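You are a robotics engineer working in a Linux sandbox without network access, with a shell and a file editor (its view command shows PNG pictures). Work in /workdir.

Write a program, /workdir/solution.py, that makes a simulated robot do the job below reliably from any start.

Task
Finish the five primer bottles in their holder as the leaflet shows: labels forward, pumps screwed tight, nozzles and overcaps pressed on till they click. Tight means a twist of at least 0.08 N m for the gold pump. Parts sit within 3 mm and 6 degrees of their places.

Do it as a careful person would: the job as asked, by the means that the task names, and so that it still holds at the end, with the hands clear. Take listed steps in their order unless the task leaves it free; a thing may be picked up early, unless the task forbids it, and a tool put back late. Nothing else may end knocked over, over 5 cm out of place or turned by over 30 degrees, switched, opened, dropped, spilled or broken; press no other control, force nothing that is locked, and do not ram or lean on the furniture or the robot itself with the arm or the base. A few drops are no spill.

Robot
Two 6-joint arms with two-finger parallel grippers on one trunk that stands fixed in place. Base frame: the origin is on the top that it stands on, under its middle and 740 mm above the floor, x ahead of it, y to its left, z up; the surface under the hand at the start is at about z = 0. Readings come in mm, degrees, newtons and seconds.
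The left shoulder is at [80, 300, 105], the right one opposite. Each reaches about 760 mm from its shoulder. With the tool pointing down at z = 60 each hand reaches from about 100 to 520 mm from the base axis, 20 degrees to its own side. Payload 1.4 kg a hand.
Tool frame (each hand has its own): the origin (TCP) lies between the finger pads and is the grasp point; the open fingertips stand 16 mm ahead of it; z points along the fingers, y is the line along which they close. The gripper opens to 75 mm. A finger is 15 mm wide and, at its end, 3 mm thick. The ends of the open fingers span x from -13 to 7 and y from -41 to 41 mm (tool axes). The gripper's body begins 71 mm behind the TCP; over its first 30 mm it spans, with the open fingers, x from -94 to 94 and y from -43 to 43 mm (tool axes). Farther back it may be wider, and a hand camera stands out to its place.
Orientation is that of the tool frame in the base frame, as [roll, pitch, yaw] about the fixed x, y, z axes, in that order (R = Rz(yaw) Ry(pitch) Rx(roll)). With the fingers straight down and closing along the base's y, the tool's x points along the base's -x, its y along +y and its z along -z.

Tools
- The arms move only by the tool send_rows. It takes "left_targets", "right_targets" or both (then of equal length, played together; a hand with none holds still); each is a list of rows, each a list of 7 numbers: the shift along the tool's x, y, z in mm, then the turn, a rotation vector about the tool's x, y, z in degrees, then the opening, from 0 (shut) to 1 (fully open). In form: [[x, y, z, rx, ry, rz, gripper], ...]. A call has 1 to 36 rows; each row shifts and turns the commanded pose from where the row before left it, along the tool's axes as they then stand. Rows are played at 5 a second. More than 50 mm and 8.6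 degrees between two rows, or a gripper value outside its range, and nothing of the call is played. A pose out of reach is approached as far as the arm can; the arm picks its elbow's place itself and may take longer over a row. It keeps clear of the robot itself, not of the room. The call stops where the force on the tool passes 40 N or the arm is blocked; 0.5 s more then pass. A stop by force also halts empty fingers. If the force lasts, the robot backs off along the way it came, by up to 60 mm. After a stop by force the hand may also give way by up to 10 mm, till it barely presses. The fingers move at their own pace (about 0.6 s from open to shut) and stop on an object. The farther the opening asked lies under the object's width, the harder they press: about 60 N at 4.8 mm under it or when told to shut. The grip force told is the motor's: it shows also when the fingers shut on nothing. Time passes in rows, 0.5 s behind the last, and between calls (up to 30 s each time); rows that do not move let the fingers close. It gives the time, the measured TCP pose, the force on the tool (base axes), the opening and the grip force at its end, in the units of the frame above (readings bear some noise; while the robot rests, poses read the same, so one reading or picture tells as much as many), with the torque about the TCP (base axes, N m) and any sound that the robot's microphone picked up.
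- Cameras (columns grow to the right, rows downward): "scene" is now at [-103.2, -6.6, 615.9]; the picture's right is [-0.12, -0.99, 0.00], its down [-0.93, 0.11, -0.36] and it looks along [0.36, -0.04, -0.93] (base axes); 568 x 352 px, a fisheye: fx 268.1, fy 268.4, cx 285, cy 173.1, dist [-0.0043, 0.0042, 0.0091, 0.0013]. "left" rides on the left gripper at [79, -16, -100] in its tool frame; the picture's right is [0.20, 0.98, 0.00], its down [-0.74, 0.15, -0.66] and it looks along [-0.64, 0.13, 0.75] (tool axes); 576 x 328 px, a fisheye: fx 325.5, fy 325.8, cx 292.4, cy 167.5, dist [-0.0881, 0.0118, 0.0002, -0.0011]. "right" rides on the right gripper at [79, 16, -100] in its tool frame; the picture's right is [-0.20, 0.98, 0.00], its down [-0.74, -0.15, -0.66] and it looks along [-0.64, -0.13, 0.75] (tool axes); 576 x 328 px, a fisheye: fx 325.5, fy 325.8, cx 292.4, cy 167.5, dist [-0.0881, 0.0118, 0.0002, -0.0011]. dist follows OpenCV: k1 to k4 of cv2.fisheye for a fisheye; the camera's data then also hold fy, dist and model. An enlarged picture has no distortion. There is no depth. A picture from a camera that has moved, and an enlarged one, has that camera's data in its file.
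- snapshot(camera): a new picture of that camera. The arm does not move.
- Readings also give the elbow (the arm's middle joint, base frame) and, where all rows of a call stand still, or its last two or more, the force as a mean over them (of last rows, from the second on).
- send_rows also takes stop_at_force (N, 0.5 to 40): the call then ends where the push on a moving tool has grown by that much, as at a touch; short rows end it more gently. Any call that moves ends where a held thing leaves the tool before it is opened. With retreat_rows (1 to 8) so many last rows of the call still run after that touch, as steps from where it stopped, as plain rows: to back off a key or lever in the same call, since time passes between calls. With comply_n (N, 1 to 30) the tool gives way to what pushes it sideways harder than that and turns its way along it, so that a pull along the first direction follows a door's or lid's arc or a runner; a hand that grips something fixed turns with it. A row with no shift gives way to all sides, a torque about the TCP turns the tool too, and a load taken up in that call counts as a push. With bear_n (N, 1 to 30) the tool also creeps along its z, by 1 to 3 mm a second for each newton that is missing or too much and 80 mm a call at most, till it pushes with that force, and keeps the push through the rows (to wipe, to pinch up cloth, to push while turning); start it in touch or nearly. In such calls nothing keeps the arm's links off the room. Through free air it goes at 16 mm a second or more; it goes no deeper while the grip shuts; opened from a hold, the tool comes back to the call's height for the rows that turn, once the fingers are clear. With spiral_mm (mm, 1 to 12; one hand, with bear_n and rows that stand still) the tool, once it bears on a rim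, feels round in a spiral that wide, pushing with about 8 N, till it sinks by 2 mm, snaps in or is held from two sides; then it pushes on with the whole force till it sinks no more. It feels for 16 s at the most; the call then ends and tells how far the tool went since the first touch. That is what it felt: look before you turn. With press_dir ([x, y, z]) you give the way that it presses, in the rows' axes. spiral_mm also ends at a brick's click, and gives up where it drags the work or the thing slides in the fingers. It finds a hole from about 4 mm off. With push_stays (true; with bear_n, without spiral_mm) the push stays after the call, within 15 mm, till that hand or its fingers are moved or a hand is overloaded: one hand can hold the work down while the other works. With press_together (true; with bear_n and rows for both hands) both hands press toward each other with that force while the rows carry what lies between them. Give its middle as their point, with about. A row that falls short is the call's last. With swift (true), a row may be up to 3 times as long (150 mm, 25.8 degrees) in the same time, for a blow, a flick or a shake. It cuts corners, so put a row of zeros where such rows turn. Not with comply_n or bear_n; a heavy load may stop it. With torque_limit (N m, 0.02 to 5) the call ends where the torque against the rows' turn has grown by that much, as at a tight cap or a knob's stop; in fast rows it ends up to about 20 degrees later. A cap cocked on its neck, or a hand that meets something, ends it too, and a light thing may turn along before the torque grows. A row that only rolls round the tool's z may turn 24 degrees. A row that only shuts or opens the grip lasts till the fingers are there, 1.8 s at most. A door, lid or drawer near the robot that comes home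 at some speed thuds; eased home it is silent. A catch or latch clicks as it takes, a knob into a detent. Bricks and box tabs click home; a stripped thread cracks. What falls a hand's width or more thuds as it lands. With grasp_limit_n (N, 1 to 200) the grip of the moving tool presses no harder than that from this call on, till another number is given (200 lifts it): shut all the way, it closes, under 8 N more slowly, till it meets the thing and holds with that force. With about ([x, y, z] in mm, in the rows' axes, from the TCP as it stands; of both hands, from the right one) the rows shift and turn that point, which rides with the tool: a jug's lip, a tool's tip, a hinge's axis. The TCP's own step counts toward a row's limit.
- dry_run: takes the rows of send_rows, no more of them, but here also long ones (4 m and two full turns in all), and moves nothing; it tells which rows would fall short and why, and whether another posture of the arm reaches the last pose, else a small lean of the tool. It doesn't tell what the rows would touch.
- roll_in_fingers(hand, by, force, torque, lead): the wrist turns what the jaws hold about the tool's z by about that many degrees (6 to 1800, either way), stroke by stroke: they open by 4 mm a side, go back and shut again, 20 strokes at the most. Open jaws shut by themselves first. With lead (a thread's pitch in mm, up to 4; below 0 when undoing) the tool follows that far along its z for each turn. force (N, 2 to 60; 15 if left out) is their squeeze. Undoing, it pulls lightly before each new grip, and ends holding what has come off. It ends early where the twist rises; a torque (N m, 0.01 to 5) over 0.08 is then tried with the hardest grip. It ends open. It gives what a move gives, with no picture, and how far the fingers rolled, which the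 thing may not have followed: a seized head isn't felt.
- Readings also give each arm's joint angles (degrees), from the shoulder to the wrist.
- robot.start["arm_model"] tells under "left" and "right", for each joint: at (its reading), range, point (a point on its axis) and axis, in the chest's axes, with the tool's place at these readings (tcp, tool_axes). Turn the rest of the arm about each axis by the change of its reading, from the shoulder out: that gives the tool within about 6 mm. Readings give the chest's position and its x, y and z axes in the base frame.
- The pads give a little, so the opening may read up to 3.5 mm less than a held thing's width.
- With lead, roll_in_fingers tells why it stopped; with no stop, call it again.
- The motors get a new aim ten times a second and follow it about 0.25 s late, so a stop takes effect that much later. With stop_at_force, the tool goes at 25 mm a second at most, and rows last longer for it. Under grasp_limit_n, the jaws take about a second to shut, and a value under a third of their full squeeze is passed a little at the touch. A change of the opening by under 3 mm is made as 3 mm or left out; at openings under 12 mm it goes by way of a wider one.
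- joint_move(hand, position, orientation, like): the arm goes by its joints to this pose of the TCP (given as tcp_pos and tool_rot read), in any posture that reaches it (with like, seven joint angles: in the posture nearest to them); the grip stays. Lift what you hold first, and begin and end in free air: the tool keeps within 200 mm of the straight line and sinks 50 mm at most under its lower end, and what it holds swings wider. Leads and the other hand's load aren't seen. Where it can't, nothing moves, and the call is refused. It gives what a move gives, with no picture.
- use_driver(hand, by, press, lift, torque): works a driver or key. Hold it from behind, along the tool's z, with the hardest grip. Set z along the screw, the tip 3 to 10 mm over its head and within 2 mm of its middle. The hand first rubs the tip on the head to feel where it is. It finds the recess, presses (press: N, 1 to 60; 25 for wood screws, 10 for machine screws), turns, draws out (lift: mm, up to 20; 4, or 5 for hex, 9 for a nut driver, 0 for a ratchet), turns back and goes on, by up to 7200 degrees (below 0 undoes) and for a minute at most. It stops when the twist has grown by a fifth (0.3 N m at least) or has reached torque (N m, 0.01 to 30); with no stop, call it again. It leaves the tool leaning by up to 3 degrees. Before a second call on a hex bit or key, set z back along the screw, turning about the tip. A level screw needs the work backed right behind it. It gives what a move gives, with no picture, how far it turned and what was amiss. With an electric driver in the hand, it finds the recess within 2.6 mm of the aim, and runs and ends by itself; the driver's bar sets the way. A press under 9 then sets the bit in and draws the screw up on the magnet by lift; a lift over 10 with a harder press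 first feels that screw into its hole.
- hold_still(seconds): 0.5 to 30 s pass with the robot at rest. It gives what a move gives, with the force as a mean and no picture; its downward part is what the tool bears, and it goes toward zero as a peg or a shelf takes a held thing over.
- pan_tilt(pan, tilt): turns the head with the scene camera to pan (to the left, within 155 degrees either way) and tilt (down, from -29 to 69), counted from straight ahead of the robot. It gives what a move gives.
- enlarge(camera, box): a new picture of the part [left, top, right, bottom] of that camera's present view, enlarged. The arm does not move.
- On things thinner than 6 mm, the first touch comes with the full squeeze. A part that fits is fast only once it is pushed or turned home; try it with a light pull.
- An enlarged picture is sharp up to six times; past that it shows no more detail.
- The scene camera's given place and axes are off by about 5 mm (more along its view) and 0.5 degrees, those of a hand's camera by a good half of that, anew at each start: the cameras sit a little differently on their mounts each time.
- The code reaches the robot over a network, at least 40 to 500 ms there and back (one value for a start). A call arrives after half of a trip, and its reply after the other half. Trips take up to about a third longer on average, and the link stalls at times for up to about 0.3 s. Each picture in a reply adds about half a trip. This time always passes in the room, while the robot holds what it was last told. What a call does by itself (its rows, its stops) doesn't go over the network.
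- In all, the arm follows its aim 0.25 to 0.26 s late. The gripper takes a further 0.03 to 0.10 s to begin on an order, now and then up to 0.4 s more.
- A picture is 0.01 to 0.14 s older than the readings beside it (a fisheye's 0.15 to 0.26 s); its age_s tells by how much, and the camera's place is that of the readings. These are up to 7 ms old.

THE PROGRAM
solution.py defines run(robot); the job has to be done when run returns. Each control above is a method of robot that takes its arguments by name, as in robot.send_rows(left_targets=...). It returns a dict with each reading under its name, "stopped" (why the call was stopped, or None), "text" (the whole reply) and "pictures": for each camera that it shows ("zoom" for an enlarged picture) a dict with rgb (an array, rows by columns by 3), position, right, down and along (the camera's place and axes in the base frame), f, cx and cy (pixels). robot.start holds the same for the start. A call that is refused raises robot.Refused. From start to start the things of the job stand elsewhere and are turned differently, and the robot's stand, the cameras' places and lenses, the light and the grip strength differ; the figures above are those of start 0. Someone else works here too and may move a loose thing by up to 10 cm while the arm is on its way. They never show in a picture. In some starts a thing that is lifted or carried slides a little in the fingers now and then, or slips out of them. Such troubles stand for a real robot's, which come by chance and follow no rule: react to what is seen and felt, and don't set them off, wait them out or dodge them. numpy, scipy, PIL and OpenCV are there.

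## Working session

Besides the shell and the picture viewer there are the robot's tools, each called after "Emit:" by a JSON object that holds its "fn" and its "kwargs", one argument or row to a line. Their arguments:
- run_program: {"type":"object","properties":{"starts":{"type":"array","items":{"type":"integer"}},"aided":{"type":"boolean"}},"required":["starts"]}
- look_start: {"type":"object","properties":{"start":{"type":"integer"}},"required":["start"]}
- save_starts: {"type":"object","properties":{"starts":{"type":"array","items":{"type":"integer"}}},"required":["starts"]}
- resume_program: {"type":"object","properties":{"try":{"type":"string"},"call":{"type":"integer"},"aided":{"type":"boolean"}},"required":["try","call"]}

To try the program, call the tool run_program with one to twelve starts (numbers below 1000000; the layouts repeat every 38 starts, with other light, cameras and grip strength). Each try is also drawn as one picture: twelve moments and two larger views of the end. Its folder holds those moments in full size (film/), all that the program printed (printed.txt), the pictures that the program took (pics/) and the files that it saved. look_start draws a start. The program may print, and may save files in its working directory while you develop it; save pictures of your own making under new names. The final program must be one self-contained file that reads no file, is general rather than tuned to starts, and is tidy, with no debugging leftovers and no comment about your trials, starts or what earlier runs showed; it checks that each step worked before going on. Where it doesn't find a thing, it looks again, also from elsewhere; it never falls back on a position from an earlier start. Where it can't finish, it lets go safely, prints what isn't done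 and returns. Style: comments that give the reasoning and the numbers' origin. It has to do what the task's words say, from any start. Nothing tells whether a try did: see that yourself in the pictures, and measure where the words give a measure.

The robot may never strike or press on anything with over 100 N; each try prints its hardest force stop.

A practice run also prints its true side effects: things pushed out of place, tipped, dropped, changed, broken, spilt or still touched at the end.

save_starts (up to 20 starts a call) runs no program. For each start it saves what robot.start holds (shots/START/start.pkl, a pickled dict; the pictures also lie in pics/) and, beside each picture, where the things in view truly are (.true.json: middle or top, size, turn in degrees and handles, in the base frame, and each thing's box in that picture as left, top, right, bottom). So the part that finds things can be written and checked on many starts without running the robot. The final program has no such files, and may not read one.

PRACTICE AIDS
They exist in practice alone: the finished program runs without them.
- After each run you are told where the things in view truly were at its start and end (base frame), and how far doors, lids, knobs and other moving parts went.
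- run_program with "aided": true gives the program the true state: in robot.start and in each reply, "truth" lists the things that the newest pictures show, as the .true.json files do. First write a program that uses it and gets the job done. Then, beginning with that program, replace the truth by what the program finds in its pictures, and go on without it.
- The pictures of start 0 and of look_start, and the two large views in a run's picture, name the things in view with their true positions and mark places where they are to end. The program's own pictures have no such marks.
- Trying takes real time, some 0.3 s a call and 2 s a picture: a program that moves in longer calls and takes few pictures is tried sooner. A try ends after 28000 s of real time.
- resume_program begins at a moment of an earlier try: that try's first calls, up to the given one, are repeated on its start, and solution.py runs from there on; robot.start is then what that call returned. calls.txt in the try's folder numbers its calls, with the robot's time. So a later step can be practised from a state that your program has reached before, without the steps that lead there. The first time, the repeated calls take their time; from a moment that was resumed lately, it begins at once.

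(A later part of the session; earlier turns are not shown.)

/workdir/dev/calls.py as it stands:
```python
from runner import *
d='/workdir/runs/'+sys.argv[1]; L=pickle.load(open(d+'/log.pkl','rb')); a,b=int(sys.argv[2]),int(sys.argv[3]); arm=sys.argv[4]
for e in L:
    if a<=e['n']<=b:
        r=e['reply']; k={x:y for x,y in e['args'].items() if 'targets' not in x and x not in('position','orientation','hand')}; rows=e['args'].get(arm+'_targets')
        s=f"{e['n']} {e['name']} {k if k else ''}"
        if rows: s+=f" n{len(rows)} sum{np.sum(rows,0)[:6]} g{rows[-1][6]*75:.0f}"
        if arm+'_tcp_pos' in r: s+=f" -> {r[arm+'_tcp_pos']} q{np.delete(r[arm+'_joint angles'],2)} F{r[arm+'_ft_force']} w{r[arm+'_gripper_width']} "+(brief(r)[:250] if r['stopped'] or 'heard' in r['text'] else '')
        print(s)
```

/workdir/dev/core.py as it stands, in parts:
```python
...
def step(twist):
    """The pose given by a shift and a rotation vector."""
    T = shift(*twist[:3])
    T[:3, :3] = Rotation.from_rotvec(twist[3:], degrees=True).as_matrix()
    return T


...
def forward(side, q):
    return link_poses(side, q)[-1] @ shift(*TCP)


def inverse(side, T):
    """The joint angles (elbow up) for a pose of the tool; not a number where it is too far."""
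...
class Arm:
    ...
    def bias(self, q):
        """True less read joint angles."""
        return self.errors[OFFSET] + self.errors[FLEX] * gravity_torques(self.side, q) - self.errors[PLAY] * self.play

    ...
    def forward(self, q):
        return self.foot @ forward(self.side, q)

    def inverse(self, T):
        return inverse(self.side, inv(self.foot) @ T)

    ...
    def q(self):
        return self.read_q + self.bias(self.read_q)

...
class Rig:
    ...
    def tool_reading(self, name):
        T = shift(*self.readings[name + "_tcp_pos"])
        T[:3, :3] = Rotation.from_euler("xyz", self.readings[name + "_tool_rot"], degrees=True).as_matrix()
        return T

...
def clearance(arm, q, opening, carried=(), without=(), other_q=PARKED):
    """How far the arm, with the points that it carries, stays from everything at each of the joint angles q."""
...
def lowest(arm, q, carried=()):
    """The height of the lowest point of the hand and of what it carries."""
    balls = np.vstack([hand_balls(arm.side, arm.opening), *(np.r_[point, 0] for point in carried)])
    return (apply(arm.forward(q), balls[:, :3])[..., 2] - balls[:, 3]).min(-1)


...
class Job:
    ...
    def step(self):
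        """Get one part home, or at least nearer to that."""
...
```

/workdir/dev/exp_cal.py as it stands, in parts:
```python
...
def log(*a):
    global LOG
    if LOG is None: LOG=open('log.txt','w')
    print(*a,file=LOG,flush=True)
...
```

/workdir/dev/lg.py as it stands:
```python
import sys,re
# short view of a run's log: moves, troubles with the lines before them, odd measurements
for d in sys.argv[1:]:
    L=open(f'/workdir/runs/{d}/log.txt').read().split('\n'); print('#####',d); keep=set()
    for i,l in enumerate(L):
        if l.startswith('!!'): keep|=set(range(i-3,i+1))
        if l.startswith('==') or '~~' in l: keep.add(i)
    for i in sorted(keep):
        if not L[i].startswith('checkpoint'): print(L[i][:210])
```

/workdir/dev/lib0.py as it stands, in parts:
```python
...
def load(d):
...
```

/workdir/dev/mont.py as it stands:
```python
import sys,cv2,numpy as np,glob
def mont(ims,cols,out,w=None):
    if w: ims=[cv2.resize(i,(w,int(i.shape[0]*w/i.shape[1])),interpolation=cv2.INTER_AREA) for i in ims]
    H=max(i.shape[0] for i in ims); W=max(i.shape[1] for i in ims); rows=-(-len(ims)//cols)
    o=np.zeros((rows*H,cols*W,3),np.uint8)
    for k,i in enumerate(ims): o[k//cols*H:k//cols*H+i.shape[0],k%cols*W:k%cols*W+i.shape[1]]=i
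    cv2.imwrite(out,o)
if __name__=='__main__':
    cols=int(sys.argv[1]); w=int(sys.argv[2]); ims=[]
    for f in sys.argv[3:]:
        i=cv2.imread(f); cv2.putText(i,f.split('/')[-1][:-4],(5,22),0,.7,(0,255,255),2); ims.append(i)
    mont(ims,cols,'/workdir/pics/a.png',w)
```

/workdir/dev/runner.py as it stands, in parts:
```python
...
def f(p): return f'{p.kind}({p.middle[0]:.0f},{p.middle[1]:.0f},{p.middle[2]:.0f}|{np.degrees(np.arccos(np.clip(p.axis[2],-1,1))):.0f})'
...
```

```bash
cd /workdir/dev; awk '/^== \[925/,/^!! \[954/' ../runs/033_start3/log.txt | cut -c1-170; python calls.py 033_start3 936 956 left | cut -c1-260; python calls.py 033_start3 702 706 right | cut -c1-400; cd ../runs/033_start3/dbg; python /workdir/dev/mont.py 3 500 0246_* 0936* 094* 0950* | head; ls 0246* 09[345]*
```

```text
== [925 1540s 1393r] nozzle(192,49,6|0) l slant15 bank0 w16 s11.3 -> 4 [3, 3, 3, 3, 2]
  [926] measure nozzle score 0.97 seen 1.00 moved [ 1.1  1.5 -1.   0.1 -0.   1. ]
  lags 1 2 1 2 2
  [932] gripped width 14.5 force 21.3
  [934] hold nozzle score 1.00 seen 0.47 moved [ 0.2  0.2 -0.5 -0.  -0.3  0. ]
  [937] hold nozzle score 0.98 seen 0.48 moved [ 0.1 -0.  -0.1  0.  -0.  -0. ]
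  [937] measure stack score 0.06 seen 0.49 moved [-2.   0.2 -0.2  0.   0.  -0. ]
  lags 2 3 2
  [941] push aim 2 left 2.3 force 0.5 
  [942] push aim -8 left -7.7 force 2.4 
  [943] push aim -18 left -16.3 force 0.1 
  lags 1
  [946] hold nozzle score 0.97 seen 0.22 moved [-0.1 -0.   0.1 -0.  -0.1 -0. ]
  [946] measure stack score 0.05 seen 0.39 moved [ 0.2 -0.   0.  -0.  -0.  -0. ]
  [947] push aim -19 left -15.8 force 0.6 
  lags 2
  [950] hold nozzle score 0.93 seen 0.22 moved [-0.   0.   0.1 -0.  -0.2 -0. ]
  [950] measure stack score 0.06 seen 0.39 moved [-0.2 -0.1  0.  -0.  -0.   0. ]
  [951] push aim -19 left -15.0 force 0.0 
!! [954 1579s 1438r] the nozzle did not snap on | stopped=None stops so far: 1, the hardest at 40 N
936 send_rows  n14 sum[-128.2  -33.1  -68.5   14.5    0.6   61. ] g0 -> [302.9, -12.5, 137.4] q[52.1 25.8 69.2 71.9 91.1  4.7] F[-1.6, 1.1, -0.4] w14.5 
937 enlarge {'camera': 'left', 'box': [193, 13, 433, 253]}
938 send_rows  n3 sum[ 2.5  0.3 13.   0.2 -0.   0.1] g0 -> [304.4, -13.2, 122.8] q[51.9 25.6 72.7 68.6 90.7  4.1] F[1.8, -2.7, 1.4] w14.5 
939 send_rows  n2 sum[ 0.6 -0.2 -1.2 -0.1  0.  -0.2] g0 -> [304.4, -13.1, 122.8] q[51.9 25.6 72.7 68.6 90.7  4.2] F[0.9, -2.2, 0.7] w14.5 
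940 send_rows  n2 sum[-0.1 -0.3 -1.3 -0.1 -0.2 -0.2] g0 -> [303.4, -13.1, 124.9] q[52.  25.6 72.2 69.1 90.8  4.6] F[0.9, -0.9, 0.7] w14.5 
941 send_rows  n3 sum[ 2.1 -0.4 10.1 -0.1 -0.3  0.1] g0 -> [303.7, -13.8, 114.4] q[51.9 25.3 75.2 66.2 90.7  4.6] F[1.1, -1.9, 0.5] w14.5 
942 send_rows  n3 sum[ 2.8 -0.1  9.9  0.1  0.1 -0. ] g0 -> [303.8, -13.0, 104.0] q[51.9 25.  77.9 63.7 90.7  4.6] F[3.8, -4.7, 2.4] w14.5 
943 send_rows  n3 sum[ 2.9  0.6 10.3 -0.   0.1  0. ] g0 -> [303.9, -13.4, 95.8] q[51.9 25.  79.7 61.8 90.8  4.6] F[-0.4, -0.3, 0.1] w14.5 
944 send_rows  n2 sum[-1.3  0.2 -1.9  0.1 -0.2 -0.1] g0 -> [303.5, -13.4, 96.5] q[51.9 25.  79.5 62.1 90.8  4.6] F[-1.5, 1.5, -0.6] w14.5 
945 send_rows  n3 sum[ -2.8  -0.4 -10.7  -0.1   0.    0.2] g0 -> [303.5, -13.3, 107.1] q[52.  25.1 77.1 64.4 90.8  4.6] F[-1.0, 0.9, -1.1] w14.5 
946 enlarge {'camera': 'left', 'box': [179, 32, 444, 298]}
947 send_rows  n4 sum[ 3.5 -0.4 13.1 -0.1  0.2  0.2] g0 -> [303.6, -13.3, 96.5] q[51.9 25.  79.6 62.  90.8  4.6] F[0.2, -0.2, 0.6] w14.5 
948 send_rows  n2 sum[-0.7  0.6 -2.7  0.1 -0.1 -0.2] g0 -> [303.5, -13.0, 97.3] q[51.9 25.  79.4 62.2 90.8  4.6] F[-1.0, 1.2, -1.1] w14.5 
949 send_rows  n3 sum[ -3.   -0.3 -10.6  -0.1   0.    0.2] g0 -> [304.0, -13.2, 106.9] q[51.9 25.1 77.1 64.4 90.8  4.5] F[-4.2, 5.3, -3.4] w14.5 
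950 enlarge {'camera': 'left', 'box': [179, 32, 444, 298]}
951 send_rows  n4 sum[ 3.4 -0.5 13.1 -0.1  0.4  0.2] g0 -> [303.5, -13.6, 97.2] q[52.1 25.  79.4 62.2 91.1  4.6] F[0.2, -0.2, 0.0] w14.5 
952 send_rows  n2 sum[-0.9  0.4 -3.4 -0.1 -0.4 -0.1] g0 -> [303.7, -13.5, 97.3] q[52.1 25.  79.5 62.1 91.1  4.6] F[2.9, -3.5, 0.3] w14.5 
953 send_rows  n2 sum[ 0. -0.  0.  0. -0. -0.] g26 -> [303.7, -13.2, 97.1] q[52.  25.  79.5 62.1 91.1  4.6] F[-0.4, 0.3, -0.1] w26.5 
954 send_rows  n4 sum[ -5.8   0.8 -24.3  -0.   -0.   -0.1] g26 -> [303.7, -11.9, 121.8] q[52.  25.1 73.7 67.9 91.1  4.5] F[0.1, 1.0, -0.2] w26.5 
955 send_rows  n2 sum[ 1.   0.6  0.1 -0.   0.1  0. ] g26 -> [304.0, -11.6, 121.8] q[51.9 25.1 73.7 67.9 91.1  4.5] F[0.2, -1.7, -0.5] w26.5 
956 send_rows  n2 sum[ 0. -0.  0. -0.  0.  0.] g38 -> [303.7, -11.6, 121.8] q[51.9 25.1 73.7 67.9 91.1  4.5] F[-0.3, 0.7, -0.5] w38.5 
702 enlarge {'camera': 'right', 'box': [181, 83, 412, 314]}
703 dry_run  n18 sum[122.9 309.5 -20.3 -10.9   0.1  -1.7] g0
704 send_rows  n18 sum[120.  310.  -58.4 -10.9   0.   -1.7] g0 -> [312.6, -27.2, 126.6] q[ 57.9  10.9  95.7  51.4 113.5  -4.2] F[-2.8, -6.1, -4.7] w23.8 stopped=stopped in row 14 (right hand): the force on the tool passed its limit at 40 N (the readings are from after the stop); the commanded pose is now the measured one stops so far: 1, the hardest at 40 N | stopped in row 14 (right hand): the fo
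705 joint_move  -> [310.9, -29.8, 125.6] q[ 57.6  10.8  95.6  52.3 112.6  -4.1] F[0.6, 3.4, 1.6] w23.8 
706 send_rows  n2 sum[-2.3  2.1 -0.3 -1.1  0.8  0. ] g0 -> [309.7, -27.2, 124.7] q[ 57.9  12.   94.2  53.6 112.6  -3.9] F[-1.2, -3.4, -0.3] w23.8 
0246_3.jpg
0246_4.jpg
0934_7.jpg
0937_8.jpg
0937_9.jpg
0946_0.jpg
0946_1.jpg
0950_2.jpg
0950_3.jpg[ WARN:0@0.011] global loadsave.cpp:275 findDecoder imread_('0936*'): can't open/read file: check file path/integrity
Traceback (most recent call last):
  File "/workdir/dev/mont.py", line 12, in <module>
    mont(ims,cols,'/workdir/pics/a.png',w)
    ~~~~^^^^^^^^^^^^^^^^^^^^^^^^^^^^^^^^^^
  File "/workdir/dev/mont.py", line 3, in mont
    if w: ims=[cv2.resize(i,(w,int(i.shape[0]*w/i.shape[1])),interpolation=cv2.INTER_AREA) for i in ims]
                                   ^^^^^^^
AttributeError: 'NoneType' object has no attribute 'shape'
```

View /workdir/pics/a.png

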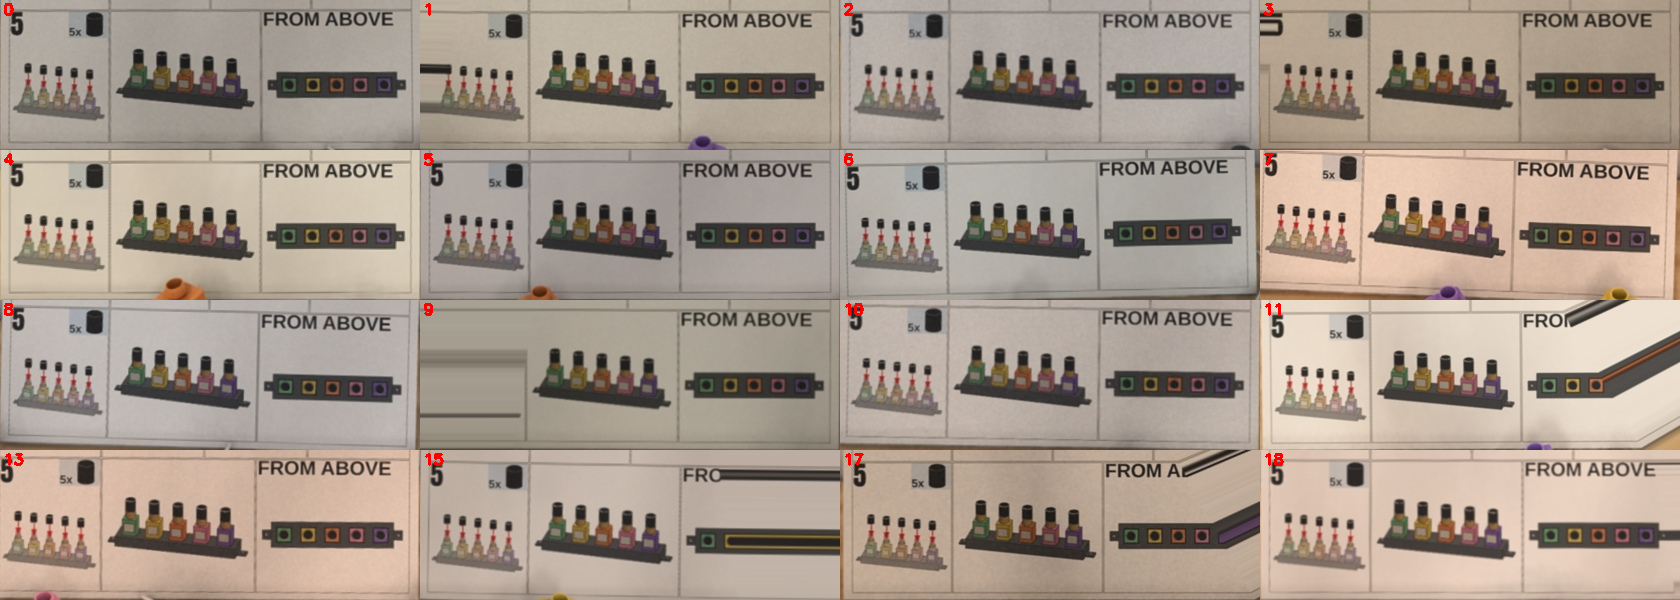

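```bash
cd /workdir/dev; ls ../runs/033_start3/ck*| tr '\n' ' '; cat replay.py recase.py; cat > t54.py <<'E'
from runner import *
d='/workdir/runs/033_start3'; L={e['n']:e for e in pickle.load(open(d+'/log.pkl','rb'))}
job=pickle.load(open(d+'/ck704.pkl','rb')) if os.path.exists(d+'/ck704.pkl') else None
import glob
n=min(k for k in (int(x.split('ck')[-1][:-4]) for x in glob.glob(d+'/ck*')) if k>=668); print(n)
job=pickle.load(open(f'{d}/ck{n}.pkl','rb')); g=job.rig; arm=g.arms[1]
for k in (701,704): print(L[k]['reply']['text'][-900:] if k==704 else '', L[k]['reply']['right_tcp_pos'])
g.readings=L[701]['reply']; T=g.tool_reading('right')
for r in L[704]['args']['right_targets']:
    T=T@step(r[:6]); rq=inverse(-1,T); q=rq+arm.bias(rq); print(T[:3,3].round(),arm.forward(q)[:3,3].round(),q.round(),clearance(arm,q[None],23.).round(1),lowest(arm,q).round())
print([f(s) for s in job.stacks])
E
python t54.py
```

```text
../runs/033_start3/ck1017.pkl ../runs/033_start3/ck1094.pkl ../runs/033_start3/ck1176.pkl ../runs/033_start3/ck1218.pkl ../runs/033_start3/ck122.pkl ../runs/033_start3/ck154.pkl ../runs/033_start3/ck183.pkl ../runs/033_start3/ck212.pkl ../runs/033_start3/ck241.pkl ../runs/033_start3/ck251.pkl ../runs/033_start3/ck339.pkl ../runs/033_start3/ck349.pkl ../runs/033_start3/ck434.pkl ../runs/033_start3/ck442.pkl ../runs/033_start3/ck479.pkl ../runs/033_start3/ck551.pkl ../runs/033_start3/ck561.pkl ../runs/033_start3/ck598.pkl ../runs/033_start3/ck663.pkl ../runs/033_start3/ck673.pkl ../runs/033_start3/ck718.pkl ../runs/033_start3/ck79.pkl ../runs/033_start3/ck812.pkl ../runs/033_start3/ck837.pkl ../runs/033_start3/ck863.pkl ../runs/033_start3/ck897.pkl ../runs/033_start3/ck923.pkl ../runs/033_start3/ck959.pkl ../runs/033_start3/ck975.pkl import sys,os,runpy; sys.path.insert(0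,'/workdir/dev')
from harness import *
for d in sys.argv[1:]:
    d=os.path.abspath(d); here=os.getcwd(); r=Replay(d); os.chdir(d)
    try: runpy.run_path('/workdir/solution.py')['run'](r)
    except Replay.End as e: print(d,e)
    os.chdir(here)
from runner import *
d='/workdir/runs/'+sys.argv[1]; robot=Logged(Replay(d)); keep_cases(); job=Job(robot); record_views(job.rig,robot)
try: job.run()
except Replay.End as e: print(e)
pickle.dump(CASES,open(d+'/cases.pkl','wb')); print(len(CASES),robot.n)
673
 [497.3, -95.2, 45.5]
.4, -0.5, 0.5]
left_wrist_torque: [-0.01, 0.0, -0.01]
left_gripper_width: 39.0
left_finger_force: 0.1
left_joint angles: [-10.8, -45.1, 0.0, 94.7, 46.9, 90.6, 2.8]
left_elbow: [-104.0, 269.0, 290.8]
right_tcp_pos: [312.6, -27.2, 126.6]
right_tool_rot: [-155.0, 20.3, -118.0]
right_ft_force: [-2.8, -6.1, -4.7]
right_wrist_torque: [0.11, -0.02, -0.16]
right_gripper_width: 23.8
right_finger_force: 27.5
right_joint angles: [57.9, 10.9, 0.0, 95.7, 51.4, 113.5, -4.2]
right_elbow: [96.8, -240.9, 363.9]
right joints allow a turn about the tool's z of: [120.0, -120.0]
chest position: [-0.1, -0.0, 105.2]
chest axes: [[1.0, -0.0001, 0.0], [0.0001, 1.0, 0.0], [0.0, 0.0, 1.0]]
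head pan, tilt: [-28.2, 55.9]
stops so far: 1, the hardest at 40 N
stopped in row 14 (right hand): the force on the tool passed its limit at 40 N (the readings are from after the stop); the commanded pose is now the measured one [312.6, -27.2, 126.6]
[ 496. -100.   58.] [489. -94.  59.] [ 30.  55.  41.  74.  97. -28.] [14.9] 37.0
[ 496. -100.   73.] [489. -94.  74.] [ 30.  57.  34.  79.  97. -28.] [17.4] 52.0
[ 497. -100.   88.] [490. -93.  89.] [ 30.  54.  36.  78.  97. -28.] [20.3] 67.0
[ 497. -100.  102.] [490. -93. 104.] [ 30.  54.  32.  81.  97. -28.] [27.2] 82.0
[ 497. -100.  117.] [490. -93. 119.] [ 30.  52.  33.  80.  97. -28.] [41.1] 96.0
[461. -71. 124.] [453. -63. 125.] [ 34.  47.  40.  79.  97. -23.] [45.] 104.0
[421. -47. 130.] [413. -39. 130.] [ 39.  41.  48.  78.  96. -19.] [45.] 109.0
[378. -30. 133.] [369. -21. 133.] [ 44.  36.  56.  76.  95. -15.] [45.] 113.0
[332. -19. 135.] [323.  -9. 134.] [ 49.  30.  65.  74.  94. -10.] [21.7] 115.0
[285. -16. 134.] [275.  -5. 133.] [54. 24. 74. 73. 93. -5.] [19.3] 115.0
[239. -19. 131.] [228.  -9. 130.] [59. 18. 83. 71. 92. -1.] [45.] 112.0
[193. -30. 125.] [182. -19. 123.] [64. 12. 92. 69. 91.  4.] [45.] 106.0
[151. -48. 117.] [139. -36. 114.] [ 69.   5. 101.  67.  90.   9.] [45.] 98.0
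[151. -48. 102.] [139. -36.  99.] [ 69.   6. 104.  64.  90.   9.] [45.] 83.0
[150. -48.  87.] [139. -36.  84.] [ 69.   6. 107.  60.  90.   9.] [45.] 68.0
[150. -48.  72.] [139. -37.  69.] [ 69.   7. 110.  57.  90.   9.] [45.] 53.0
[150. -48.  57.] [139. -37.  54.] [ 69.   7. 113.  54.  90.   9.] [45.] 38.0
[150. -48.  57.] [139. -37.  54.] [ 69.   7. 113.  54.  90.   9.] [45.] 38.0
['stack(299,222,54|0)', 'stack(299,162,54|0)', 'stack(299,102,44|0)', 'stack(299,42,54|0)', 'stack(299,-18,54|0)']
```

```bash
cd /workdir/dev; python lg.py 033_start2 | grep -v "File " | sed -n '6,200p' | cut -c1-150; awk '/^!!/{c++} c==2' ../runs/033_start2/log.txt | head -8 | cut -c1-200;  python lg.py 033_start6 | grep -v "File " | cut -c1-150
```

```text
== [267 407s 424r] purple(168,51,38|0) r slant8 bank0 w34 s11.6 -> 4 [1, 1, 1, 1, 0]
== [299 446s 468r] pump(269,-456,12|90) r slant19 bank12 w25 s8.5 -> 4 [1, 1, 1, 1, 1]
== [363 570s 627r] pump(170,-94,12|90) r slant0 bank0 w25 s8.5 -> pump(150,0,12|90) [1, 1, 1, 1, 2]
== [383 595s 662r] pump(150,-0,12|90) r slant30 bank0 w25 s11.4 -> 0 [1, 1, 1, 1, 2]
== [464 747s 802r] pump(297,-222,21|111) r slant6 bank0 w4 s4.5 -> pump(450,15,12|90) [2, 1, 1, 1, 2]
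== [491 786s 832r] pump(449,15,12|90) l slant30 bank0 w25 s11.4 -> 1 [2, 1, 1, 1, 2]
== [561 922s 945r] pump(157,-291,12|90) r slant24 bank24 w4 s1.6 -> pump(150,0,12|90) [2, 2, 1, 1, 2]
  [562] measure pump score 0.92 seen 0.38 moved [-0.  -0.3  0.   0.1 -0.1 -0.1]
  lags 1 1 1 1 4 6 9 12 15
!! [571 933s 952r] the right hand has met something | stopped=None 

!! [579 937s 955r] there is no clear way for the right arm | stopped=None right hand would fall short: row 2, 3, 4, 5 (row 2: the arm would meet the r

!! [587 942s 958r] there is no clear way for the right arm | stopped=None right hand would fall short: row 2 (row 2: joint 4 at its end (1 is at the s

!! [595 946s 961r] there is no clear way for the right arm | stopped=None right hand would fall short: row 1 (row 1: joint 4 at its end (1 is at the s

!! [603 951s 964r] there is no clear way for the right arm | stopped=None right hand would fall short: row 1 (row 1: joint 4 at its end (1 is at the s

!! [611 956s 967r] there is no clear way for the right arm | stopped=None right hand would fall short: row 1 (row 1: joint 4 at its end (1 is at the s
!! [579 937s 955r] there is no clear way for the right arm | stopped=None right hand would fall short: row 2, 3, 4, 5 (row 2: the arm would meet the robot's body; short by 9.0 mm and 0.0 degrees; anot
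  File "core.py", line 2429, in free_hands park(arm) ~~~~^^^^^
  File "core.py", line 1100, in park travel(arm, PARKED) ~~~~~~^^^^^^^^^^^^^
  File "core.py", line 1030, in travel raise NoWay(f"there is no clear way for the {arm.name} arm")

##### 033_start6
== [149 253s 184r] pump(242,10,34|129) r slant9 bank0 w4 s10.7 -> pump(315,-270,12|90) [0, 0, 0, 0, 0]
== [171 297s 236r] green(146,145,38|0) r slant45 bank0 w34 s11.1 -> 0 [0, 0, 0, 0, 0]
  lags 4 3 1 1 1 2 3 4 5 5
  [183] gripped width 33.7 force 29.6
  [185] hold green score 0.98 seen 0.68 moved [ 0.7 -0.2  0.2  0.2  1.5 -0.2]
!! [185 313s 254r] the green cannot be brought there as it is held | stopped=None 1.77 times; it has an f, cx and cy of its own
== [268 456s 417r] green(389,165,38|0) r slant45 bank0 w34 s11.1 -> 0 [0, 0, 0, 0, 0]
  lags 1 3 2 3 3 3 3 4 4 4
  [280] gripped width 33.7 force 30.0
  [282] hold green score 0.94 seen 0.74 moved [ 0.7 -0.1 -1.8 -0.   1.3  0.5]
!! [282 473s 434r] the green cannot be brought there as it is held | stopped=None 1.73 times; it has an f, cx and cy of its own
== [329 548s 525r] green(389,164,38|0) r slant45 bank0 w34 s11.1 -> 0 [0, 0, 0, 0, 0]
  lags 5 5 1 1 1 2 2 3 2 2
  [341] gripped width 33.7 force 30.3
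  [343] hold green score 0.96 seen 0.68 moved [-0.6 -0.1 -0.4 -0.1  1.5  0.2]
!! [343 564s 546r] the green cannot be brought there as it is held | stopped=None 1.77 times; it has an f, cx and cy of its own
== [428 710s 703r] green(388,166,38|0) l slant15 bank0 w34 s11.6 -> 0 [0, 0, 0, 0, 0]
== [455 747s 740r] yellow(337,410,38|0) l slant15 bank0 w34 s11.5 -> 1 [1, 0, 0, 0, 0]
== [478 783s 772r] orange(318,112,38|0) l slant8 bank0 w34 s11.6 -> 2 [1, 1, 0, 0, 0]
== [509 827s 809r] pink(405,67,38|0) l slant15 bank0 w34 s11.5 -> 3 [1, 1, 1, 0, 0]
== [537 868s 843r] purple(353,309,38|0) l slant15 bank0 w34 s11.6 -> 4 [1, 1, 1, 1, 0]
== [569 916s 882r] pump(358,1,12|90) l slant7 bank0 w25 s8.4 -> pump(150,-60,12|90) [1, 1, 1, 1, 1]
== [591 951s 911r] pump(150,-60,12|90) r slant32 bank12 w25 s9.7 -> 1 [1, 1, 1, 1, 1]
  [592] measure pump score 0.06 seen 0.57 moved [ -0.1 -12.7  -0.    0.   -0.   -1.4]
  [592] measure pump score 0.03 seen 0.57 moved [-0.3 -0.5 -0.  -0.   0.   0.5]
!! [592 951s 912r] the pump is not where it should be | stopped=None 2.20 times; it has an f, cx and cy of its own
== [677 1101s 1023r] pump(404,-46,12|90) r slant15 bank0 w25 s8.5 -> pump(435,-285,12|90) [1, 1, 1, 1, 1]
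== [700 1134s 1048r] pump(435,-284,12|90) r slant38 bank0 w25 s11.3 -> 4 [1, 1, 1, 1, 1]
== [766 1265s 1158r] pump(150,-106,12|90) r slant0 bank0 w9 s8.3 -> pump(390,0,12|90) [1, 1, 1, 1, 2]
== [788 1300s 1187r] pump(390,-0,12|90) r slant22 bank0 w25 s11.0 -> 0 [1, 1, 1, 1, 2]
== [862 1444s 1301r] pump(444,-142,12|90) l slant39 bank12 w4 s6.3 -> pump(405,-60,12|87) [2, 1, 1, 1, 2]
== [889 1484s 1332r] pump(405,-59,12|90) r slant30 bank0 w25 s9.8 -> 1 [2, 1, 1, 1, 2]
== [962 1630s 1507r] pump(491,-187,12|90) r slant50 bank36 w4 s5.3 -> pump(390,60,12|90) [2, 2, 1, 1, 2]
== [983 1661s 1548r] pump(389,60,12|90) r slant37 bank0 w25 s11.3 -> 2 [2, 2, 1, 1, 2]
== [1053 1795s 1744r] pump(312,-268,12|90) r slant37 bank0 w25 s8.4 -> pump(390,120,12|90) [2, 2, 2, 1, 2]
== [1075 1831s 1794r] pump(389,119,12|90) l slant23 bank0 w25 s11.4 -> 3 [2, 2, 2, 1, 2]
== [1149 1971s 1979r] nozzle(29,157,7|0) r slant30 bank0 w16 s11.2 -> 0 [2, 2, 2, 2, 2]
== [1181 2014s 2041r] nozzle(116,-23,7|0) r slant15 bank0 w16 s11.3 -> 1 [3, 2, 2, 2, 2]
== [1210 2052s 2090r] nozzle(354,-106,7|0) r slant15 bank0 w16 s11.3 -> 2 [3, 3, 2, 2, 2]
== [1243 2095s 2138r] nozzle(456,-117,5|0) r slant15 bank0 w16 s11.3 -> 3 [3, 3, 3, 2, 2]
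  [1244] measure nozzle score 0.99 seen 1.00 moved [-1.1  2.6 -0.7 -0.  -0.1 -1.9]
  lags 2 1 5 7 5 7 6 10 13 15
!! [1254 2109s 2148r] the right hand has met something | stopped=None 
== [1329 2228s 2236r] nozzle(453,-114,7|0) l slant38 bank0 w16 s11.1 -> 3 [3, 3, 3, 2, 2]
== [1362 2274s 2269r] nozzle(247,-389,7|0) r slant0 bank0 w16 s11.2 -> 4 [3, 3, 3, 3, 2]
== [1387 2311s 2296r] overcap(167,-0,15|0) r slant30 bank0 w25 s11.4 -> 0 [3, 3, 3, 3, 3]
== [1417 2357s 2328r] overcap(8,-147,15|0) l slant45 bank0 w25 s11.1 -> 2 [4, 3, 3, 3, 3]
== [1448 2403s 2360r] overcap(241,-268,15|0) r slant15 bank0 w25 s11.6 -> 3 [4, 3, 4, 3, 3]
== [1473 2439s 2382r] overcap(359,-318,15|0) r slant15 bank0 w25 s11.6 -> 4 [4, 3, 4, 4, 3]
  [1496] push aim -8 left 0.2 force 6.4 
  [1497] push aim -18 left -1.2 force 12.7 SNAP
!! [1500 2474s 2406r] no overcap can be taken | stopped=None 
  [1514] measure overcap score 0.23 seen 1.00 moved [-0.3  1.2  2.8  2.7  0.3  0.2]
stock [1599 2647s 2507r] ['overcap(253,-105,13|90)0.75']
!! [1599 2647s 2508r] no overcap can be taken | stopped=None 1.88 times; it has an f, cx and cy of its own
== [1692 2786s 2614r] overcap(161,-369,15|0) r slant15 bank0 w25 s5.8 -> 1 [4, 3, 4, 4, 4]
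```

```bash
cd /workdir/dev; wc -l src/*.py; cat src/p5_motion.py
```

```text
    20 src/p0_head.py
   218 src/p1_geometry.py
   313 src/p2_vision.py
   130 src/p3_kinematics.py
   197 src/p4_robot.py
   229 src/p5_motion.py
   169 src/p6_calibration.py
   319 src/p7_survey.py
   199 src/p8_grasps.py
   371 src/p9_handling.py
   316 src/pa_job.py
  2481 total


# ======================================================================================
# Keeping clear, and getting about
# ======================================================================================

PARKED = np.array([-10, -45, 95, 45, 90, 0.0])  # drawn back and up, out of the head camera's view
OVER_PARTS = 95.0                               # no loose part stands as high as this
FAR = 45.0                                      # gaps wider than this are all the same


def gaps(centres, radii, things):
    """For each set of balls, its least distance from things (FAR at most)."""
    least = np.full(centres.shape[:-1], FAR)
    radii = np.broadcast_to(radii, least.shape)
    low, high = centres.reshape(-1, 3).min(0), centres.reshape(-1, 3).max(0)
    for thing in things:
        reach = thing.radius + FAR
        if norm(thing.middle - np.clip(thing.middle, low, high)) < reach + radii.max():
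            near = ((centres - thing.middle) ** 2).sum(-1) < (reach + radii) ** 2
            if near.any():
                least[near] = np.minimum(least[near], thing.distance(centres[near]) - radii[near])
    return least.min(-1)


def carried_points(arm):
    return apply(arm.hold, arm.held.skin) if arm.held else np.zeros((0, 3))


def clearance(arm, q, opening, carried=(), without=(), other_q=PARKED):
    """How far the arm, with the points that it carries, stays from everything at each of the joint angles q."""
    frames, balls = arm.frames(q), hand_balls(arm.side, opening)
    tool = frames[-1] @ shift(*TCP)
    hand = apply(tool, balls[:, :3])
    links = [apply(frames[k], each[:, :3]) for k, each in LINK_BALLS.items()]
    centres = np.concatenate([hand, *links, apply(tool, np.reshape(carried, (-1, 3)))], -2)
    radii = np.concatenate([balls[:, 3], *(each[:, 3] for each in LINK_BALLS.values()), np.zeros(len(carried))])
    things = arm.rig.besides(arm.held, *without)
    robot = [part for other in arm.rig.arms if other is not arm for part in other.body(q=other_q)]
    robot += [thing for thing in things if thing.kind == "pole"]
    to_robot = [gaps(centres, radii, robot)]
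    to_robot += [(LINK_PIECES[k][0].distance(apply(inv(frames[k]), hand)) - balls[:, 3]).min(-1) for k in (0, 1)]
    # The robot's pieces are generous, and near them the controller has the last word: it may
    # refuse from 30 mm on, and may allow 15 mm of seeming overlap.
    to_robot = np.interp(np.min(to_robot, axis=0), (-40, -16, -4, 30, FAR), (-24, 0, 2, 11, FAR))
    # The bench's height is known far better than any thing's place, so the fingertips need less of a gap.
    to_bench = ((hand[..., 2] - balls[:, 3]) * np.where(balls[:, 2] > -15, 5.0, 1.3)).min(-1)
    return np.min([gaps(centres, radii, [thing for thing in things if thing not in robot]), to_robot, to_bench], axis=0)


def lowest(arm, q, carried=()):
    """The height of the lowest point of the hand and of what it carries."""
    balls = np.vstack([hand_balls(arm.side, arm.opening), *(np.r_[point, 0] for point in carried)])
    return (apply(arm.forward(q), balls[:, :3])[..., 2] - balls[:, 3]).min(-1)


def reachable(arm, T):
    """Joint angles for T, with the hand tipped outward as far as its wrist needs for that."""
    out = heading(T[:3, 3] - arm_base(arm.side))
    tips = turn("z", out) @ turn("y", -np.arange(0, 90, 1.0)) @ turn("z", -out)
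    q = arm.inverse(shift(*T[:3, 3]) @ tips @ shift(*-T[:3, 3]) @ T)
    possible = arm.room(q) > 1
    if not possible.any():
        raise Trouble(f"the {arm.name} arm does not reach there")
    return q[possible.argmax()]


def way_up(arm, q, margin):
    """Postures straight up from q, till the hand is clear of everything or would draw nearer to something."""
    path, carried = [q], carried_points(arm)
    with contextlib.suppress(Trouble):
        for height in range(15, 151, 15):
            path.append(reachable(arm, raised(arm.forward(q), height)))
    path = np.array(path)
    gap = np.minimum(clearance(arm, path, arm.opening, carried, other_q=None), margin)
    enough = (gap == margin) & (lowest(arm, path, carried) > OVER_PARTS)
    enough[:-1] |= gap[1:] < np.maximum.accumulate(gap)[:-1] - 2.5
    enough[-1] = True
    return list(path[:enough.argmax() + 1])


def routes(arm, goal, margin):
    """Clear ways in joint space, as lists of corners: up, across (over raised postures if need be) and down."""
    def tucked(q, share):
        return q + share * (np.r_[q[0], -15, 75, 70, 90, q[5]] - q)

    def is_clear(corners):
        if len(corners) > 2 and arm.room(np.array(corners[1:-1])).min() < 1:
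            return False
        path = np.vstack([np.linspace(a, b, int(abs(b - a).max() / 2.5) + 2) for a, b in zip(corners, corners[1:])])
        run = np.r_[0, np.cumsum(norm(np.diff(arm.forward(path)[:, :3, 3], axis=0), axis=1))]

        def keeps(gap, wanted, slope):
            # Next to its ends the way may be as tight as these are, and has to open up from there.
            ends = np.minimum(gap[0] + slope * run, gap[-1] + slope * (run[-1] - run))
            return (gap >= np.minimum(wanted, ends - 2.5)).all()

        return (keeps(lowest(arm, path, carried), OVER_PARTS - 10, 0.5)
                and keeps(clearance(arm, path, arm.opening, carried, other_q=None), margin, 0.06))

    dice, carried = np.random.default_rng(0), carried_points(arm)
    up, down = way_up(arm, arm.q, margin), way_up(arm, goal, margin)[::-1]
    for attempt in range(40):
        out, back = (up, down) if attempt < 9 or attempt % 2 else (up[:1], down[-1:])
        a, b, share = out[-1], back[0], (0.15, 0.35, 0.65, 1.0)[(attempt - 1) // 2 % 4]
        if attempt < 9:
            across = [tucked((a + b) / 2, share)] if attempt % 2 else [tucked(a, share), tucked(b, share)] * (attempt > 0)
        else:
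            across = [tucked(q, dice.uniform(0.1, 1)) + dice.normal(0, (15, 10, 10, 10, 15, 15)) for q in (a, b)]
        if is_clear([a, *across, b]):
            yield [*out[1:], *across, *back]


def follow(arm, corners):
    """Go through these true joint angles, and come to rest."""
    aims = arm.aims_along([q - arm.bias(q) for q in corners])
    if arm.rig.play({arm: aims + aims[-1:]})["stopped"]:
        raise Trouble(f"the {arm.name} arm was stopped on its way")
    arm.lead = inverse(arm.side, arm.aim) - arm.read_q


def objection(arm, corners):
    """What the controller has against going through these joint angles, or None."""
    aims = arm.aims_along([q - arm.bias(q) for q in corners])
    aims = [arm.aim] + aims[::-(len(aims) // 36 + 1)][::-1]
    rows = [[*map(float, twist_of(inv(a) @ b)), arm.opening / FULL_OPENING] for a, b in zip(aims, aims[1:])]
    text = arm.rig.call("dry_run", **{arm.name + "_targets": rows})["text"]
    return text if "fall short" in text else None


def find_aim(arm):
    """Rows count from the commanded pose, which is not told; a joint move of no length fixes it."""
    if not arm.aim_known:
        angles = Rotation.from_matrix(arm.read[:3, :3]).as_euler("xyz", degrees=True)
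        arm.aim = arm.read
        with contextlib.suppress(Trouble):
            reply = arm.rig.call("joint_move", hand=arm.name, position=arm.read[:3, 3].tolist(),
                                 orientation=angles.tolist())
            arm.aim_known = not reply["stopped"]


def travel(arm, goal, margin=20.0, onward=()):
    """Go to these joint angles through free air, provided that the tool can go on through the poses onward."""
    find_aim(arm)
    for way in itertools.islice(routes(arm, goal, margin), 5):
        text = objection(arm, way + [arm.inverse(T) for T in onward])
        if text is None:
            follow(arm, way)
            return
        if "no clear posture" in text:
            break
    raise NoWay(f"there is no clear way for the {arm.name} arm")


def aims_for(arm, poses):
    """Aims for these poses of the tool, with the lead over the readings that the joints last needed.

    So those that have no need to move stay where friction holds them.
    """
    path = arm.inverse(np.array(poses))
    if arm.room(path).min() < -1:
        raise Trouble(f"the {arm.name} arm cannot go straight there")
    return [forward(arm.side, q - arm.bias(q) + arm.lead) for q in path]


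def line(start, end, stride):
    """Poses from start to end, no more than stride mm and 5 degrees apart."""
    twist = motion_between(start, end, start[:3, 3])
    count = int(max(norm(twist[:3]) / stride, norm(twist[3:]) / 5)) + 1
    return [moved(start, twist * k / count, start[:3, 3]) for k in range(1, count + 1)]


def go_through(arm, poses):
    aims = aims_for(arm, poses)
    if arm.rig.play({arm: aims + aims[-1:]})["stopped"]:
        raise Trouble(f"the {arm.name} hand was stopped")


def steer(arm, T, tolerance, point=(0, 0, 8), stride=14.0):
    """Bring the tool straight to T, till that point of it is within tolerance; height counts half.

    The joints trail their aim by some millimetres, so this is corrected after each stride.
    Friction makes a correction land about 0.5 mm off at random, so the last may take a few.
    """
    find_aim(arm)
    lag = (arm.aim - arm.read)[:3, 3]
    for goal in line(arm.pose, T, stride) + [None] * 5:
        arm.lead = inverse(arm.side, arm.aim) - arm.read_q
        miss = motion_between(arm.pose, T, apply(arm.pose, point))
        if norm(miss[:3] * (1, 1, 0.5)) < tolerance and norm(miss[3:]) < 0.8:
            break
        if goal is None:  # a full correction tends to overshoot
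            goal = moved(arm.pose, 0.85 * miss, apply(arm.pose, point))
        go_through(arm, line(arm.pose, goal, 8.0))
        trace("lag", norm((arm.aim - arm.read)[:3, 3] - lag))
        if norm((arm.aim - arm.read)[:3, 3] - lag) > 13:  # the arm gives about 1 mm to a newton
            raise Blocked(f"the {arm.name} hand has met something")
    arm.lead = inverse(arm.side, arm.aim) - arm.read_q


def relax(arm):
    """Take back whatever the arm presses with."""
    find_aim(arm)
    aims = arm.aims_along([arm.read_q + arm.lead])
    arm.rig.play({arm: aims + aims[-1:]})


def rise(arm, height):
    """Go straight up; the hand tips outward if its wrist needs that."""
    find_aim(arm)
    heights = np.linspace(0, height, int(height / 10) + 2)[1:]
    go_through(arm, [arm.forward(reachable(arm, raised(arm.pose, each))) for each in heights])


def set_opening(arm, opening, **options):
    arm.opening = opening
    return arm.rig.play({arm: [arm.aim] * 2}, **options)


def park(arm):
    if not arm.parked:
        travel(arm, PARKED)


def take_turn(arm):
    """Only one arm works at a time; the other draws back."""
    for other in arm.rig.arms:
        if other is not arm:
            park(other)
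```

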